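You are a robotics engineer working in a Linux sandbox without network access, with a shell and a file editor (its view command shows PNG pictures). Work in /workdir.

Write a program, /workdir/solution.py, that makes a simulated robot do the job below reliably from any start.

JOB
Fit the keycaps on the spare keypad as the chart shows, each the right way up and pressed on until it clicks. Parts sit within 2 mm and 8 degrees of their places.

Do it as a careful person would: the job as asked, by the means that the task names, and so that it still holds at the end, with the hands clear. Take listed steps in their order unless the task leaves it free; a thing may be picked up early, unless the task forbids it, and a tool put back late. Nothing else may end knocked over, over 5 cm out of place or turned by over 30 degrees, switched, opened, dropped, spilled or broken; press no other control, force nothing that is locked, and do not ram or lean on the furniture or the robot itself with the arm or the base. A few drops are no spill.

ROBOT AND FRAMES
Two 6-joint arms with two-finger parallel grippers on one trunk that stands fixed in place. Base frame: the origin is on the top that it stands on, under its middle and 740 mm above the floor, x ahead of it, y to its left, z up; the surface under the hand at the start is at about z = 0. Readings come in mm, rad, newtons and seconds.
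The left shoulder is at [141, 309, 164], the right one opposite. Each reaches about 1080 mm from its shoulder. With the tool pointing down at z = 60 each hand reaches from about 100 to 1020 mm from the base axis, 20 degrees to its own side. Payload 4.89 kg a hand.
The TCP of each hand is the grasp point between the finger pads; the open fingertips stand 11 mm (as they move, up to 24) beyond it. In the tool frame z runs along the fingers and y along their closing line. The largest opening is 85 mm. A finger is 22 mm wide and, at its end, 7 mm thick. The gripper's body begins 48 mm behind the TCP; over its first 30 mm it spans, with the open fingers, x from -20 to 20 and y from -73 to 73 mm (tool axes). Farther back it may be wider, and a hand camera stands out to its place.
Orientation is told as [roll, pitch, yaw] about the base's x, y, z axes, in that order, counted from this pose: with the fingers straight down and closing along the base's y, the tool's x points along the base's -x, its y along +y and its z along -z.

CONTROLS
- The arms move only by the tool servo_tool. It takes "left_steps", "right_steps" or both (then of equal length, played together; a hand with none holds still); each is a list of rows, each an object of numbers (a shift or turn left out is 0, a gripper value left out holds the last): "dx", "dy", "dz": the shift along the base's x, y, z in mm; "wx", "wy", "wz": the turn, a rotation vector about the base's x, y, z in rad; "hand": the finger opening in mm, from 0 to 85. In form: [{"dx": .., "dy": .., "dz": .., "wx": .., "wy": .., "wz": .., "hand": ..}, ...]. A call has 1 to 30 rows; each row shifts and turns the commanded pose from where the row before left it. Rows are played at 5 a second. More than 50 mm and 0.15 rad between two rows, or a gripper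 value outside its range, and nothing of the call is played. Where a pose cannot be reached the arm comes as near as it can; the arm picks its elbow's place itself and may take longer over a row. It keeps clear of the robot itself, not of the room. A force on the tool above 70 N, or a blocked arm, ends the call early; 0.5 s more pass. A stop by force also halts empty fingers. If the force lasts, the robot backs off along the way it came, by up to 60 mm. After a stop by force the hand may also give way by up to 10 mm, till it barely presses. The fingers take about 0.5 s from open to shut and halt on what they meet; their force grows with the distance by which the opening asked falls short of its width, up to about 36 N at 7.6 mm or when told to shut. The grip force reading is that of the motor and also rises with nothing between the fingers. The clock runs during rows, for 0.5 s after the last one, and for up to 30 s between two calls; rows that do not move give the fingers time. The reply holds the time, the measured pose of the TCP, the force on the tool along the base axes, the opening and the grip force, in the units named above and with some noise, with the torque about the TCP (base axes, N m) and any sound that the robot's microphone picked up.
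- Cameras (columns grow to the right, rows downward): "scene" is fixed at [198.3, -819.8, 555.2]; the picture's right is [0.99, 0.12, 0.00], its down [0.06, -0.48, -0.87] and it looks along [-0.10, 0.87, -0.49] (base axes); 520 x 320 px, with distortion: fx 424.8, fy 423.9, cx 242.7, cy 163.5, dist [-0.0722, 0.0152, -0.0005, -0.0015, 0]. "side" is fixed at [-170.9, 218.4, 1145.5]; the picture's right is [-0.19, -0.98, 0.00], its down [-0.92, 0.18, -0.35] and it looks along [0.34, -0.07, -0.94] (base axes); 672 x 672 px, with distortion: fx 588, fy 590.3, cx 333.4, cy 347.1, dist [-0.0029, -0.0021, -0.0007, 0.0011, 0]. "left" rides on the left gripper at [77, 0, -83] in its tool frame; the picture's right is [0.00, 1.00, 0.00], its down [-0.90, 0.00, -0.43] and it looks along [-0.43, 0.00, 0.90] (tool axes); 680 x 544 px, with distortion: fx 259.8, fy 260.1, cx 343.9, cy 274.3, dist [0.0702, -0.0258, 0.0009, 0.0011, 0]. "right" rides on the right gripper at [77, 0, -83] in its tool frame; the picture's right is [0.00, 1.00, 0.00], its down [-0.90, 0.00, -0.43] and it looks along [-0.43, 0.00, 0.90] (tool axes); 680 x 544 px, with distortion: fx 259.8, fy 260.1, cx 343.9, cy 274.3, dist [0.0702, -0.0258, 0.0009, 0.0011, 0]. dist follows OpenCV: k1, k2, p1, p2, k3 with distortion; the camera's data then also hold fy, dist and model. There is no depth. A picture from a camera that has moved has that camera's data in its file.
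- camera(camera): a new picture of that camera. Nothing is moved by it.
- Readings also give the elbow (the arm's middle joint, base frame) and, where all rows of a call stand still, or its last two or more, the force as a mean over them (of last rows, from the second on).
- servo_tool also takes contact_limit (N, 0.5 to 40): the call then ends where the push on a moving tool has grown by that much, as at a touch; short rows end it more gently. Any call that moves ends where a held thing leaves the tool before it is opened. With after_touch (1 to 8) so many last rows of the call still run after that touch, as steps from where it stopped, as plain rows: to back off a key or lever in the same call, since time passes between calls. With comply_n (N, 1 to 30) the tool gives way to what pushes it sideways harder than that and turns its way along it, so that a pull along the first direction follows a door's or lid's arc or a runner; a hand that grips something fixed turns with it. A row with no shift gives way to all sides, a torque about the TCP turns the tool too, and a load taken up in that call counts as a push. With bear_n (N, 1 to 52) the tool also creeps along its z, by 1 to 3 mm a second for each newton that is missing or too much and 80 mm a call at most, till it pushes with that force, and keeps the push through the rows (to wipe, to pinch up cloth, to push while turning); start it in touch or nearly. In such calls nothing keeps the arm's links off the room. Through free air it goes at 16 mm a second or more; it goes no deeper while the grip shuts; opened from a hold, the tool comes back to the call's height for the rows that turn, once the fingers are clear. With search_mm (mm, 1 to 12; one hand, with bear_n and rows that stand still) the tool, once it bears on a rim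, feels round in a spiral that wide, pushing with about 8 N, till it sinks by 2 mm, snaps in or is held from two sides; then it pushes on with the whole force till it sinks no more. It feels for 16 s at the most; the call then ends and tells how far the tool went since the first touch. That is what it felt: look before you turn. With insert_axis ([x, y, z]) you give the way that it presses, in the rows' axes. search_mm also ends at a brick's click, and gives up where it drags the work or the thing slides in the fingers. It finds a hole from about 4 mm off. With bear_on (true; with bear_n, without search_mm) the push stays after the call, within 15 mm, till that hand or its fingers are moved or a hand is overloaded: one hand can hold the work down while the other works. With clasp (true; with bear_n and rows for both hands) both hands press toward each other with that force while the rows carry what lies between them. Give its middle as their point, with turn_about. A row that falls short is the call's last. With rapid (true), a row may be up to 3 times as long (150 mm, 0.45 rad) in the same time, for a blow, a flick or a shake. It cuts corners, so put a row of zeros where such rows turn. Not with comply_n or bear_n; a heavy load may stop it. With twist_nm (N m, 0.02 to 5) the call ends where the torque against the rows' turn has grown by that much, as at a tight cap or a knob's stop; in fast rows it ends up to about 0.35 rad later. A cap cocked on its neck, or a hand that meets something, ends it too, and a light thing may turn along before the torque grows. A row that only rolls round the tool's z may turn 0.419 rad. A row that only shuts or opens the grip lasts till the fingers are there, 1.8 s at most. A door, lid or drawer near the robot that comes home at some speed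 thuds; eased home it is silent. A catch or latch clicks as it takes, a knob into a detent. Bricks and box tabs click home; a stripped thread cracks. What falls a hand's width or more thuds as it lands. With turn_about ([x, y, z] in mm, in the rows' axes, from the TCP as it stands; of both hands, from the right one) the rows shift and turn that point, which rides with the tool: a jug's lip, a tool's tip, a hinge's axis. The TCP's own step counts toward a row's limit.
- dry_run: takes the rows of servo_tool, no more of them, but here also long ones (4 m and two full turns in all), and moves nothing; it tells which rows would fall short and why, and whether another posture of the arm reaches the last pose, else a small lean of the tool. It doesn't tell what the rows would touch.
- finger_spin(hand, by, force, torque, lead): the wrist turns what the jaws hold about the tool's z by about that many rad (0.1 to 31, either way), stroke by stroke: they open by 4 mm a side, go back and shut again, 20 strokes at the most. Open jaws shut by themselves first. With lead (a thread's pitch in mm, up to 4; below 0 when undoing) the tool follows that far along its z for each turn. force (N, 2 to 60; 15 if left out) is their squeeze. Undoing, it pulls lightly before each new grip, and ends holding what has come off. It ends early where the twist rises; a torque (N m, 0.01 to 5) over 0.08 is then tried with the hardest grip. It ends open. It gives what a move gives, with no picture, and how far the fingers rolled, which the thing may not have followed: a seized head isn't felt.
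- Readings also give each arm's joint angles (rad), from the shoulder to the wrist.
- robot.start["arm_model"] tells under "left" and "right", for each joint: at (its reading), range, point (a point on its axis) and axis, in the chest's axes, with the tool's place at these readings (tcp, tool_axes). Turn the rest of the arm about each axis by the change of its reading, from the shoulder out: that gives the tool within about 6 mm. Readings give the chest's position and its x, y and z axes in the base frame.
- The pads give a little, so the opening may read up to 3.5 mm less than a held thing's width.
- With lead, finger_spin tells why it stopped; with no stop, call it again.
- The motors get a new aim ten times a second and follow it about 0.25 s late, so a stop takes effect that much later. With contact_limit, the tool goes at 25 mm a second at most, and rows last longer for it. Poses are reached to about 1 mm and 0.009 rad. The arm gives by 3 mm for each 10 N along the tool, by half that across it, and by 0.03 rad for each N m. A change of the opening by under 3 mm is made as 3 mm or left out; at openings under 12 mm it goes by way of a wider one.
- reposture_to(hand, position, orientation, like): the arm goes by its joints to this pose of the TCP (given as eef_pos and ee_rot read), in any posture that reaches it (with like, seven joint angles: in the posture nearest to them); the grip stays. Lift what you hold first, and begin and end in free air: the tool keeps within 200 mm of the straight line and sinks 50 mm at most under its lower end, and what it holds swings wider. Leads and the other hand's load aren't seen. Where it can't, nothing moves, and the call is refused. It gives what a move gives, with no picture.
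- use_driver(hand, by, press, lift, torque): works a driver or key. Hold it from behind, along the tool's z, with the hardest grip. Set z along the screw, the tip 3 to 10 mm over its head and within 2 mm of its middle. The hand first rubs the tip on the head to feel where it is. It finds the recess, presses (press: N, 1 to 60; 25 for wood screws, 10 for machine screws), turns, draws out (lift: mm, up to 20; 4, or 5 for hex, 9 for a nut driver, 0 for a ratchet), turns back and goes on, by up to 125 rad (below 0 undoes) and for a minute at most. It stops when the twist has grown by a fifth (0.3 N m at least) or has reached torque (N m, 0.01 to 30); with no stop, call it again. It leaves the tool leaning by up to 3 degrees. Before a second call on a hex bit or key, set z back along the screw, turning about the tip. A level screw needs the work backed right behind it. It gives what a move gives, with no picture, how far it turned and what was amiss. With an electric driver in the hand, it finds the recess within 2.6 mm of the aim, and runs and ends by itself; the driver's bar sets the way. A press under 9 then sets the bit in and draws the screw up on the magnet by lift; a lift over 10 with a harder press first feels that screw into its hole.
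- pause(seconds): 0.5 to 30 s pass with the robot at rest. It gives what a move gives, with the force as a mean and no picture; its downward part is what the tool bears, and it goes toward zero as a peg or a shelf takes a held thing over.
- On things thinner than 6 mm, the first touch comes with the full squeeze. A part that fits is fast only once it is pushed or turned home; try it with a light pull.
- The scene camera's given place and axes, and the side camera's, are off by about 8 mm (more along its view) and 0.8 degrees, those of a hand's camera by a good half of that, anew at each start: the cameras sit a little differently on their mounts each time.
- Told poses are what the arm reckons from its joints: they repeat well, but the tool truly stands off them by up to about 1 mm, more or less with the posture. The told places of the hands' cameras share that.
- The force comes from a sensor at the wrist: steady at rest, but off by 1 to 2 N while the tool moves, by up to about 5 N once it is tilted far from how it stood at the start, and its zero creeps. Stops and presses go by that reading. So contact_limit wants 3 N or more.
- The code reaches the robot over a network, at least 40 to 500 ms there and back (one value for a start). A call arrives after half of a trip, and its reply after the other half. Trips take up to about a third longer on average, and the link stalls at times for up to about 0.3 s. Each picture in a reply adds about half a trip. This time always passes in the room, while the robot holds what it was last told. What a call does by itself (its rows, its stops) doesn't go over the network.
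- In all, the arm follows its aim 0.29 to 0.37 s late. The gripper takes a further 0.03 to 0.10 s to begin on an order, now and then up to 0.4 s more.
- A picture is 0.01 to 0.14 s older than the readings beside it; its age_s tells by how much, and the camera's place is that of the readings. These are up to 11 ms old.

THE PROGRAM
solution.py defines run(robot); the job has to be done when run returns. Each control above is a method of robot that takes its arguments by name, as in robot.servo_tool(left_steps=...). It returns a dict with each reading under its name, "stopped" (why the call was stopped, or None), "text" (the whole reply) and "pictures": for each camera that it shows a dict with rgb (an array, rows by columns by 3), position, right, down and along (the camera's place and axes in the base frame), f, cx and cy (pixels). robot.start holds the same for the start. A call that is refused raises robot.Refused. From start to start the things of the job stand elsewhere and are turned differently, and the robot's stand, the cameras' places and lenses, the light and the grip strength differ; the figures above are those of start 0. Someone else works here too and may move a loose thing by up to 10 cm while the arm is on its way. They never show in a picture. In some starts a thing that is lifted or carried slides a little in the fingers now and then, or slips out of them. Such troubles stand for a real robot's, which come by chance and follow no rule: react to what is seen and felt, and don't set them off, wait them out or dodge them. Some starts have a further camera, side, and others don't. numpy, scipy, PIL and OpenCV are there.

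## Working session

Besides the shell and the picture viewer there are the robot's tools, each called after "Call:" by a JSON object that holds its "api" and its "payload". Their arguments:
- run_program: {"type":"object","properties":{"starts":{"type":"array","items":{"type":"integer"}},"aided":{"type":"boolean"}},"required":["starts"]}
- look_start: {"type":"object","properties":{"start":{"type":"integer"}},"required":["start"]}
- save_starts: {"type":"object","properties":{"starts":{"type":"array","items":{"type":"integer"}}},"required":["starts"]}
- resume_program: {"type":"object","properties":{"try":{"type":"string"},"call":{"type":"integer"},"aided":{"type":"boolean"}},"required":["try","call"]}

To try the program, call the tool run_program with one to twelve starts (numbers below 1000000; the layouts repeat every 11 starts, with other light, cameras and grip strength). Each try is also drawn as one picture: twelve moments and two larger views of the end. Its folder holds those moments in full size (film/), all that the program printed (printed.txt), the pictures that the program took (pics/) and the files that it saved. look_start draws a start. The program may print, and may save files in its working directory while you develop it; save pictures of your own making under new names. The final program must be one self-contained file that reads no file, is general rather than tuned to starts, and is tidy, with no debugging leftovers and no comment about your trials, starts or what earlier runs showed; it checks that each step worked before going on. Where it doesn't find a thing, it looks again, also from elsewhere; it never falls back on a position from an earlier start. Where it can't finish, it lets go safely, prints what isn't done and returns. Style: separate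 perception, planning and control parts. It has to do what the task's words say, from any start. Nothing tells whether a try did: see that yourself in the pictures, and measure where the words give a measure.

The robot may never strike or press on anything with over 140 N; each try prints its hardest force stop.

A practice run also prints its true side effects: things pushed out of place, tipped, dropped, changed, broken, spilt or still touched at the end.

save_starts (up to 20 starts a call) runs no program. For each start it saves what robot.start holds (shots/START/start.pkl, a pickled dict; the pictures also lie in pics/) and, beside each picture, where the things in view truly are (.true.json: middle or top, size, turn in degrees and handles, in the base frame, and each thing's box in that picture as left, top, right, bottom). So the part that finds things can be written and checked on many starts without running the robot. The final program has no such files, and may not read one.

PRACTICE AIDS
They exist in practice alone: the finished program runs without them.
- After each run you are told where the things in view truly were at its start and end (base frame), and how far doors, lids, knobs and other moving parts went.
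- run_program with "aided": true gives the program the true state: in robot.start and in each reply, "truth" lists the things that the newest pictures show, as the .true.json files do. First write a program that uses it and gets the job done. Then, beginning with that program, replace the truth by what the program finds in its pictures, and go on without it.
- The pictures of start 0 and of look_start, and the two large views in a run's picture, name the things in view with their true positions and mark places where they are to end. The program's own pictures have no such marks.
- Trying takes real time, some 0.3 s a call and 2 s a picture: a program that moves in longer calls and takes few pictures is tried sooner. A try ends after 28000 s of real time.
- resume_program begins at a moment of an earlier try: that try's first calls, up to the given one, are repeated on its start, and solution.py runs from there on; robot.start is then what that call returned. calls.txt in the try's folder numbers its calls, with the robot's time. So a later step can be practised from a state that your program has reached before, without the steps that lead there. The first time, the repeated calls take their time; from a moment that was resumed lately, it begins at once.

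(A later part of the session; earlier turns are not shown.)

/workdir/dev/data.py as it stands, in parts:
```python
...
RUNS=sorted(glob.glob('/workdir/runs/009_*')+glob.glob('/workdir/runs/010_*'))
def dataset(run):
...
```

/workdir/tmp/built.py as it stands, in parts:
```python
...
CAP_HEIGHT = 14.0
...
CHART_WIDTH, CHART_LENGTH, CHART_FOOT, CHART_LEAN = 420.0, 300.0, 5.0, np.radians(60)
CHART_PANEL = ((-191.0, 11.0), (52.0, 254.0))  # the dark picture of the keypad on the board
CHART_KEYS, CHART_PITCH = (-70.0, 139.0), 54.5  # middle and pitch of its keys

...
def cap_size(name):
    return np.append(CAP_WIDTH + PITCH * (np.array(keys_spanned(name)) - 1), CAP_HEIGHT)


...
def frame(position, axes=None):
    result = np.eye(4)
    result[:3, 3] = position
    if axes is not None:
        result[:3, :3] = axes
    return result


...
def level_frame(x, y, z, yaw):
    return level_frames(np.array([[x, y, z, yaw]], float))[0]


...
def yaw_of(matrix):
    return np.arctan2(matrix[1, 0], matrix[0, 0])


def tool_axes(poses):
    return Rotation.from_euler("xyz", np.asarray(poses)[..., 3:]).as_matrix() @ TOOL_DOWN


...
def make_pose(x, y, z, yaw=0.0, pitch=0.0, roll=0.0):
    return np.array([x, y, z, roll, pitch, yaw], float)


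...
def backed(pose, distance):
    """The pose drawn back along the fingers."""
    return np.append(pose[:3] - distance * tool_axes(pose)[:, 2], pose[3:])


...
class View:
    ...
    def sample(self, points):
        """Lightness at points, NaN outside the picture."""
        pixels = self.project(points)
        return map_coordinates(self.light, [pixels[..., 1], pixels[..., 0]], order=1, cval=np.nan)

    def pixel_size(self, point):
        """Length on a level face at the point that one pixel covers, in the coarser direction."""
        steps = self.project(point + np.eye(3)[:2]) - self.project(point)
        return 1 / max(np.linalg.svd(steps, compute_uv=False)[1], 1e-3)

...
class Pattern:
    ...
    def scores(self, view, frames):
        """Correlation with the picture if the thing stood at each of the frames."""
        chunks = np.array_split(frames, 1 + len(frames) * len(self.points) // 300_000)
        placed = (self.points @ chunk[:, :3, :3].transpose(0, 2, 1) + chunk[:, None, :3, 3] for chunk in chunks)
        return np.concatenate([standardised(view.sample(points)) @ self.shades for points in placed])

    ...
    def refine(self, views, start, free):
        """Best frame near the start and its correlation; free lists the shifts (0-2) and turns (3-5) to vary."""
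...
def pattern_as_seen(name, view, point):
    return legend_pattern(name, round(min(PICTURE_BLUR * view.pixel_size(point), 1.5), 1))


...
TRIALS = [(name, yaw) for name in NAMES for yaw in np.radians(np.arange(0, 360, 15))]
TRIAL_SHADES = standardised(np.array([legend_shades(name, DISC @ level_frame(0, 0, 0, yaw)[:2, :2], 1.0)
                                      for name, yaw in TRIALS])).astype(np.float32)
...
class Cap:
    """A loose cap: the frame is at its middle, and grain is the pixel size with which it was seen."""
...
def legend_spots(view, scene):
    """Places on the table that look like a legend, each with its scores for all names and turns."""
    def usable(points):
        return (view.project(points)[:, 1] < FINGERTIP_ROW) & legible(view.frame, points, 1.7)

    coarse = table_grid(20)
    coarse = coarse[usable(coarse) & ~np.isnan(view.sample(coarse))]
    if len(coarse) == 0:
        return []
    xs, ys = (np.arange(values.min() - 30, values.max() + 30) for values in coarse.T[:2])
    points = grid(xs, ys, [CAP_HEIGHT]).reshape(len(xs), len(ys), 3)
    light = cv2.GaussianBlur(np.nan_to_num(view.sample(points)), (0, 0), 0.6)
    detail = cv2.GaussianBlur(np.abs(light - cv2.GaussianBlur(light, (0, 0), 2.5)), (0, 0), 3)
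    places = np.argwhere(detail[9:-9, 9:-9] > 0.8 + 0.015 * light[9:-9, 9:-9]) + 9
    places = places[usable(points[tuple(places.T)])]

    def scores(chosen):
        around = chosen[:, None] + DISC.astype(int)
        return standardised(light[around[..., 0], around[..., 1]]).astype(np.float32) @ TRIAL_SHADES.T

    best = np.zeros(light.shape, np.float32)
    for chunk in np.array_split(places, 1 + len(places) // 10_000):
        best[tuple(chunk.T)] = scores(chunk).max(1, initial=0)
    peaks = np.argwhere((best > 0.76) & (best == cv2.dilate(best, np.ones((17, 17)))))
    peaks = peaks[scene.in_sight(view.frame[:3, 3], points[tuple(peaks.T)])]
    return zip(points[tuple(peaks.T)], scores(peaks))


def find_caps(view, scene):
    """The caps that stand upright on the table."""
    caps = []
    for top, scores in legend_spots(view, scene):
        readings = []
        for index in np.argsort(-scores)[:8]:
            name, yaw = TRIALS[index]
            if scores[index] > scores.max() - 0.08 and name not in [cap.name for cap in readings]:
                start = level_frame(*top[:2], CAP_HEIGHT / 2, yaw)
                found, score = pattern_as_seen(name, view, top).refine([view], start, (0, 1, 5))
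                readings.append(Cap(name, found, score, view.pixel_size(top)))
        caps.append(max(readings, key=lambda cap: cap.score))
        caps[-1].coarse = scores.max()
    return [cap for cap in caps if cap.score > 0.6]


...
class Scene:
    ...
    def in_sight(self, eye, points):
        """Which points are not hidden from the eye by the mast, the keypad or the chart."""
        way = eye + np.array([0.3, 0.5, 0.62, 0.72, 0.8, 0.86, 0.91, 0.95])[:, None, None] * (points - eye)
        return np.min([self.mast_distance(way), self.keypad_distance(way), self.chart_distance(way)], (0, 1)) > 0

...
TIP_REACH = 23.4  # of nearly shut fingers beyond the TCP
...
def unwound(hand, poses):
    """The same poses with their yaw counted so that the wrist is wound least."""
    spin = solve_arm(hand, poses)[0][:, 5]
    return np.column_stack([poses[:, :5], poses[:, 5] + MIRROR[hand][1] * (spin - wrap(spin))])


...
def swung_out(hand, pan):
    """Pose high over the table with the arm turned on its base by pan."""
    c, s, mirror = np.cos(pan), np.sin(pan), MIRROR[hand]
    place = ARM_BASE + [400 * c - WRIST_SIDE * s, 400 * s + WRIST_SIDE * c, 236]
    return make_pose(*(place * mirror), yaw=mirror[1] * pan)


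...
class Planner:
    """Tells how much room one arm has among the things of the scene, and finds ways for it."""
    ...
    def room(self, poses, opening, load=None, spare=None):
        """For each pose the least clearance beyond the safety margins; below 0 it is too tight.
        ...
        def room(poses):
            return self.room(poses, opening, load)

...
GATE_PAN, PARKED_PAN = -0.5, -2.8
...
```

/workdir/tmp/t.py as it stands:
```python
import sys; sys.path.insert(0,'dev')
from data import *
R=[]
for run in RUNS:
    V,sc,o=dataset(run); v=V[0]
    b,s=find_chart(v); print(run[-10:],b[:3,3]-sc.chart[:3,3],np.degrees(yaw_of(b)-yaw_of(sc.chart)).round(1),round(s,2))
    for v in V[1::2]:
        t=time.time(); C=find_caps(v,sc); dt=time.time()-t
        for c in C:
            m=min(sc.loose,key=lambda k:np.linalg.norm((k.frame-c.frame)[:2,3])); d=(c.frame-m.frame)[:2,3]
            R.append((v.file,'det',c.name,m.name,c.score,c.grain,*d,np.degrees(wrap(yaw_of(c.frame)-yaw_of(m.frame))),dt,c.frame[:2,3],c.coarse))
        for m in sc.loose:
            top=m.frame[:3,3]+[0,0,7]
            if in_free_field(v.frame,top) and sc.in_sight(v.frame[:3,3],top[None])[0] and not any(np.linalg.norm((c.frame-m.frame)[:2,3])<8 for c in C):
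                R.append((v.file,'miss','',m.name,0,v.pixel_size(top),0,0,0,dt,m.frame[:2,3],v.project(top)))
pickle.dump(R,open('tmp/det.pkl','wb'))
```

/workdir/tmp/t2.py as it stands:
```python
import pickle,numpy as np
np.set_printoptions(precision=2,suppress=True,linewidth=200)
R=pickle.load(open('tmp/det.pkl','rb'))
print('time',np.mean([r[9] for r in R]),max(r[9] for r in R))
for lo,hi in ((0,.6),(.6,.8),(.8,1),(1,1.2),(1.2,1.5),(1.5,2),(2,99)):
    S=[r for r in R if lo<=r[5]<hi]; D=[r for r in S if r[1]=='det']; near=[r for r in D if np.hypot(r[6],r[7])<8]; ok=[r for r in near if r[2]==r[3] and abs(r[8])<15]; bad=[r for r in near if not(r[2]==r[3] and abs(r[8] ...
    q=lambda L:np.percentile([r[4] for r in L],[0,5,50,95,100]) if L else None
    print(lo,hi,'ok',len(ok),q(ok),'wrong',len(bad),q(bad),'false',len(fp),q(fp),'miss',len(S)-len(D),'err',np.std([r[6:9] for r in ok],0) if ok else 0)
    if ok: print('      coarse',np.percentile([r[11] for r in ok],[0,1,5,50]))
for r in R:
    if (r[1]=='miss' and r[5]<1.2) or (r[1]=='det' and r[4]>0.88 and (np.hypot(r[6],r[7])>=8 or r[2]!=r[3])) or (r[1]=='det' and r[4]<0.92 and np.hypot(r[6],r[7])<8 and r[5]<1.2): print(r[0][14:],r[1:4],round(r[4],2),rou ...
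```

View /workdir/tmp/a.png

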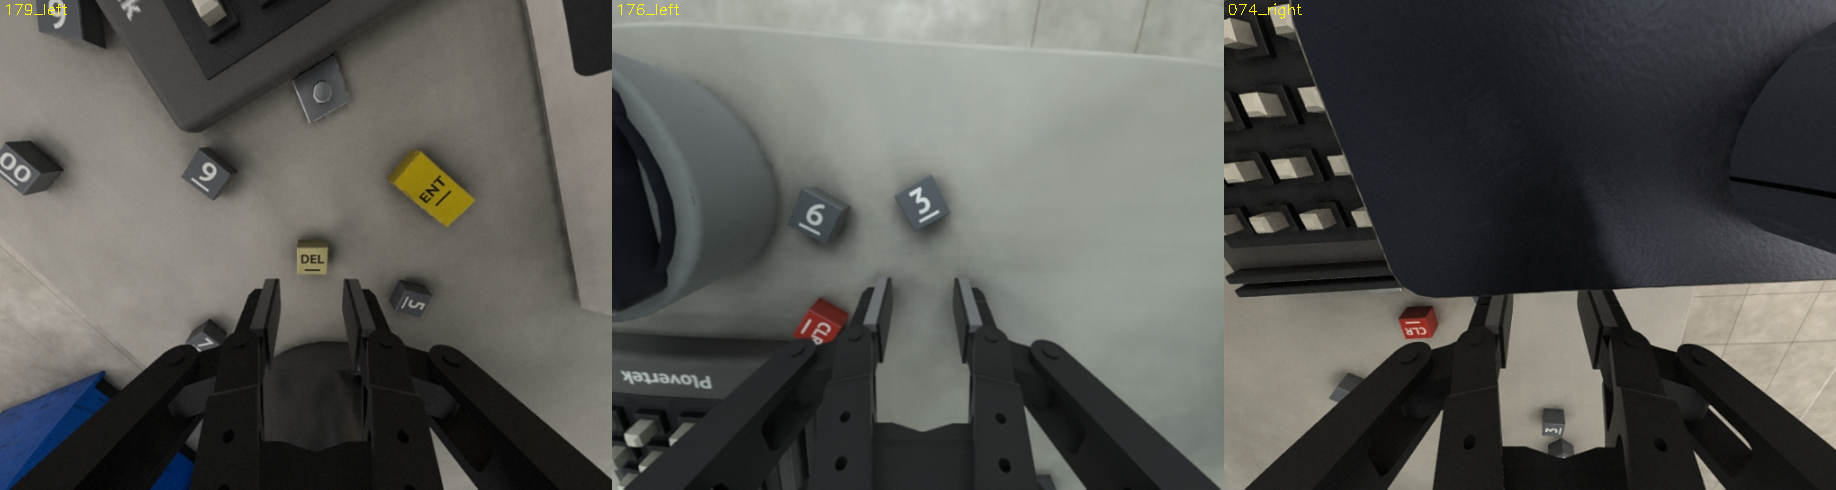

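```bash
cd /workdir; python3 - <<'E'
s=open('src/b5_caps.py').read()
s=s.replace('''    return zip(points[tuple(peaks.T)], scores(peaks))
''','''    nearby = (places[np.abs(places - peak).max(1) <= 6] for peak in peaks)
    return [(points[tuple(chosen.T)], scores(chosen)) for chosen in nearby]
''').replace('"""Places on the table that look like a legend, each with its scores for all names and turns."""','"""Patches of the table that look like a legend: their points, and these points\' scores for all trials."""')
a=s.index("    for top, scores in legend_spots"); 
s=s[:a]+'''    for tops, scores in legend_spots(view, scene):
        readings = {}
        for trial in np.argsort(-scores.max(0))[:8]:
            (name, yaw), top = TRIALS[trial], tops[scores[:, trial].argmax()]
            if name not in readings and scores[:, trial].max() > scores.max() - 0.1:
                start = level_frame(*top[:2], CAP_HEIGHT / 2, yaw)
                fit = pattern_as_seen(name, view, top).refine([view], start, (0, 1, 5))
                readings[name] = Cap(name, *fit, view.pixel_size(top))
        caps.append(max(readings.values(), key=lambda cap: cap.score))
        caps[-1].coarse = scores.max()
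    return [cap for cap in caps if cap.score > 0.6]


'''
s=s.replace("[:2, :2], 1.0)","[:2, :2], 1.1)").replace("np.nan_to_num(view.sample(points)), (0, 0), 0.6)","np.nan_to_num(view.sample(points)), (0, 0), 0.85)").replace("best > 0.76","best > 0.8")
open('src/b5_caps.py','w').write(s)
s=open('src/b6_scene.py').read()
s=s.replace("np.array([0.3, 0.5, 0.62, 0.72, 0.8, 0.86, 0.91, 0.95])","np.linspace(0.05, 0.95, 19)").replace("(0, 1)) > 0","(0, 1)) > 1")
open('src/b6_scene.py','w').write(s)
s=open('src/a_head.py').read()
s=s.replace("((-191.0, 11.0), (52.0, 254.0))","((-193.5, 12.5), (51.0, 255.5))").replace("(-70.0, 139.0), 54.5","(-71.5, 140.0), 54.5")
open('src/a_head.py','w').write(s)
E
export OMP_NUM_THREADS=1 OPENBLAS_NUM_THREADS=1; (timeout 400 python3 tmp/t.py >/dev/null; python3 tmp/t2.py | cut -c1-180 | grep -v "ENT', 'ENT\|'1', '1'\|'9', '9'" | head -40) &
cat > dev/feas.py <<'E'
from data import *
import built
def cands(cap):
    out=[]
    half=cap_size(cap.name)/2
    for k,pitch,roll,off,gap in itertools.product(range(4),(0,15,-15,30,-30,45,-45),(0,12,-12),(0,6,-6,11,-11),(12,5)):
        w=2*half[1-k%2]; p,r=np.radians([pitch,roll])
        pose=make_pose(0,0,0,yaw_of(cap.frame)+k*np.pi/2,p,r); R=tool_axes(pose)
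        tipz=max(8.5 if pitch==0 and roll==0 and off==0 else 5,2+11*abs(np.sin(p))+(w/2+gap/2+7)*abs(np.sin(r)))
        tip=np.r_[cap.frame[:2,3]+off*np.array([np.cos(pose[5]),np.sin(pose[5])]),tipz]
        pose[:3]=tip-TIP_REACH*R[:,2]
        out.append((pose,w+gap,(k,pitch,roll,off,gap),abs(pitch)+2.5*abs(roll)+2*abs(off)+(5 if gap<10 else 0)))
    return out
for run in RUNS:
    V,sc,o=dataset(run)
    PL={h:Planner(sc,h,swung_out('left' if h=='right' else 'right',PARKED_PAN)) for h in ('left','right')}
    line=[]
    for cap in sc.loose:
        C=cands(cap); res={}
        for h,pl in PL.items():
            P=unwound(h,np.array([c[0] for c in C])); op=np.array([c[1] for c in C]); room=np.zeros(len(C))
            B=np.array([backed(p,40) for p in P])
            for w in set(op):
                m=op==w; room[m]=np.minimum(pl.room(P[m],w,spare=cap),pl.room(B[m],w,spare=cap))
            ok=np.nonzero(room>0)[0]
            res[h]=(C[min(ok,key=lambda i:C[i][3])][2:],len(ok)) if len(ok) else None
        best=min([r[0][1] for r in res.values() if r] or [999])
        if best>0: print(run[-10:],cap.name,cap.frame[:2,3],np.degrees(yaw_of(cap.frame)).round(),res,flush=True)
E
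cd dev; timeout 500 python3 feas.py; wait
```

```text
009_start2 7 [   6. -298.] -78.0 {'left': (((0, -15, 0, 0, 12), 15.0), 96), 'right': (((0, -30, 0, 0, 12), 30.0), 78)}
009_start2 5 [ 165. -331.] -130.0 {'left': (((0, -15, 0, 0, 12), 15.0), 52), 'right': (((0, -30, 0, 0, 12), 30.0), 68)}
009_start2 6 [  70. -110.] 143.0 {'left': (((0, 0, 0, 11, 12), 22.0), 36), 'right': (((0, 0, 0, 11, 12), 22.0), 32)}
009_start2 2 [ 175. -428.] 61.0 {'left': (((1, -15, 12, 6, 5), 62.0), 1), 'right': (((1, -30, 0, -6, 12), 42.0), 36)}
009_start2 CLR [101.  39.] -12.0 {'left': (((0, 0, 0, 6, 12), 12.0), 216), 'right': (((0, 0, 0, 6, 12), 12.0), 262)}
009_start5 8 [ 85. 306.] 147.0 {'left': (((1, 30, -12, 0, 12), 60.0), 15), 'right': (((0, -15, 0, -6, 12), 27.0), 62)}
009_start5 2 [  31. -313.] -110.0 {'left': (((0, -15, 0, -11, 12), 37.0), 43), 'right': (((3, 45, 0, 6, 5), 62.0), 23)}
009_start5 9 [72. -1.] 178.0 {'left': (((0, -30, 0, 6, 12), 42.0), 12), 'right': (((0, -30, 0, 6, 12), 42.0), 12)}
10_start10 8 [ 35. 313.] -51.0 {'left': (((3, 45, 0, 6, 12), 57.0), 22), 'right': (((1, -15, 0, -11, 12), 37.0), 46)}
10_start10 6 [42. 69.] 176.0 {'left': (((1, -15, 0, 0, 12), 15.0), 42), 'right': (((3, 15, 0, 0, 12), 15.0), 80)}
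10_start10 1 [116. 288.] 79.0 {'left': (((0, -30, 0, 0, 12), 30.0), 116), 'right': (((0, 0, 0, -6, 12), 12.0), 270)}
10_start11 8 [ -2. 303.] 102.0 {'left': (((0, -30, 0, -6, 12), 42.0), 68), 'right': (((0, -15, 0, 0, 12), 15.0), 195)}
10_start11 2 [  67. -309.] 55.0 {'left': (((0, 30, 0, 0, 12), 30.0), 57), 'right': (((0, 45, 0, 6, 12), 57.0), 24)}
10_start12 3 [-28.  74.] 124.0 {'left': (((2, -15, 0, 0, 12), 15.0), 82), 'right': (((0, 30, 0, 0, 12), 30.0), 85)}
10_start14 9 [ 98. -85.] 3.0 {'left': (((1, 0, 0, 0, 5), 5.0), 87), 'right': (((1, 0, 0, 0, 5), 5.0), 38)}
10_start14 3 [ 10. 307.] 99.0 {'left': (((0, -30, 0, -6, 12), 42.0), 63), 'right': (((0, -15, 0, 0, 12), 15.0), 139)}
10_start14 CLR [37. 77.] -52.0 {'left': (((1, 15, 0, 0, 12), 15.0), 105), 'right': (((1, 15, 0, 0, 12), 15.0), 199)}
10_start15 6 [ 9. 74.] 64.0 {'left': (((2, -15, 0, 0, 12), 15.0), 25), 'right': (((2, -15, 0, 0, 12), 15.0), 67)}
10_start15 CLR [73. 71.] -31.0 {'left': (((0, 0, -12, -11, 12), 52.0), 4), 'right': (((0, -15, -12, 0, 12), 45.0), 32)}
time 0.39029639154604423 0.9329173564910889
0 0.6 ok 192 [0.95 0.98 0.99 1.   1.  ] wrong 3 [0.64 0.66 0.81 0.87 0.88] false 6 [0.6  0.62 0.71 0.99 0.99] miss 2 err [0.5  0.51 0.32]
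      coarse [0.81 0.87 0.89 0.95]
0.6 0.8 ok 155 [0.88 0.95 0.98 1.   1.  ] wrong 1 [0.72 0.72 0.72 0.72 0.72] false 49 [0.62 0.69 0.74 0.8  0.98] miss 1 err [0.46 0.52 0.39]
      coarse [0.82 0.83 0.89 0.95]
0.8 1 ok 174 [0.91 0.95 0.98 0.99 1.  ] wrong 1 [0.7 0.7 0.7 0.7 0.7] false 26 [0.73 0.73 0.79 0.84 0.85] miss 1 err [0.58 0.66 0.42]
      coarse [0.85 0.89 0.91 0.96]
1 1.2 ok 100 [0.93 0.95 0.98 0.99 0.99] wrong 0 None false 57 [0.74 0.77 0.81 0.85 0.98] miss 0 err [0.71 0.93 0.47]
      coarse [0.89 0.9  0.91 0.96]
1.2 1.5 ok 60 [0.9  0.92 0.96 0.99 0.99] wrong 1 [0.85 0.85 0.85 0.85 0.85] false 4 [0.68 0.72 0.95 0.98 0.98] miss 2 err [0.73 0.95 0.52]
      coarse [0.8  0.86 0.92 0.95]
1.5 2 ok 32 [0.89 0.9  0.95 0.99 0.99] wrong 0 None false 5 [0.75 0.75 0.82 0.82 0.83] miss 2 err [0.92 1.27 0.78]
      coarse [0.83 0.84 0.87 0.95]
2 99 ok 0 None wrong 0 None false 0 None miss 0 err 0
009_start2/pics/057_right.png ('det', '8', '8') 0.88 0.52 [99.48 85.41] 0.88
009_start2/pics/179_left.png ('det', '9', '6') 0.81 0.43 [  67.32 -113.43] 0.81
010_start10/pics/052_right.png ('miss', '', 'ENT') 0 0.95 [ 164. -171.] [307.31 240.21]
010_start10/pics/100_right.png ('det', '4', '7') 0.64 0.38 [ 125.76 -162.36] 0.82
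010_start10/pics/100_right.png ('miss', '', 'ENT') 0 0.44 [ 164. -171.] [379.62 117.1 ]
010_start10/pics/153_left.png ('det', '4', '4') 0.91 0.93 [83.83 91.42] 0.88
010_start10/pics/153_left.png ('det', '1', 'CLR') 0.72 0.77 [142.61 115.53] 0.82
010_start11/pics/070_right.png ('miss', '', '1') 0 0.72 [153. 265.] [179.92 262.1 ]
010_start18/pics/102_right.png ('miss', '', '9') 0 0.54 [ 286. -164.] [308.41 193.37]
010_start19/pics/143_left.png ('det', '4', '8') 0.7 0.98 [ 85.9  227.64] 0.8
10_start17 9 [ 71. -87.] -141.0 {'left': (((3, 0, 0, 0, 5), 5.0), 149), 'right': (((3, 0, 0, 0, 5), 5.0), 59)}
10_start17 1 [112. 296.] -137.0 {'left': (((3, -30, 0, 0, 12), 30.0), 84), 'right': (((3, -15, 0, 0, 12), 15.0), 166)}
10_start17 2 [ -13. -330.] 31.0 {'left': (((3, -15, 0, -6, 12), 27.0), 56), 'right': (((3, -30, 0, 0, 12), 30.0), 55)}
010_start9 8 [ 71. 277.] 104.0 {'left': (((0, -30, 0, 0, 12), 30.0), 102), 'right': (((0, -15, 0, 0, 12), 15.0), 198)}
010_start9 3 [148. 361.] 167.0 {'left': (((2, 45, 0, 6, 12), 57.0), 12), 'right': (((0, -30, 0, -6, 12), 42.0), 43)}
010_start9 00 [61. 61.] -23.0 {'left': (((1, 15, 0, -6, 5), 32.0), 11), 'right': (((1, 15, 0, -6, 5), 32.0), 18)}
```

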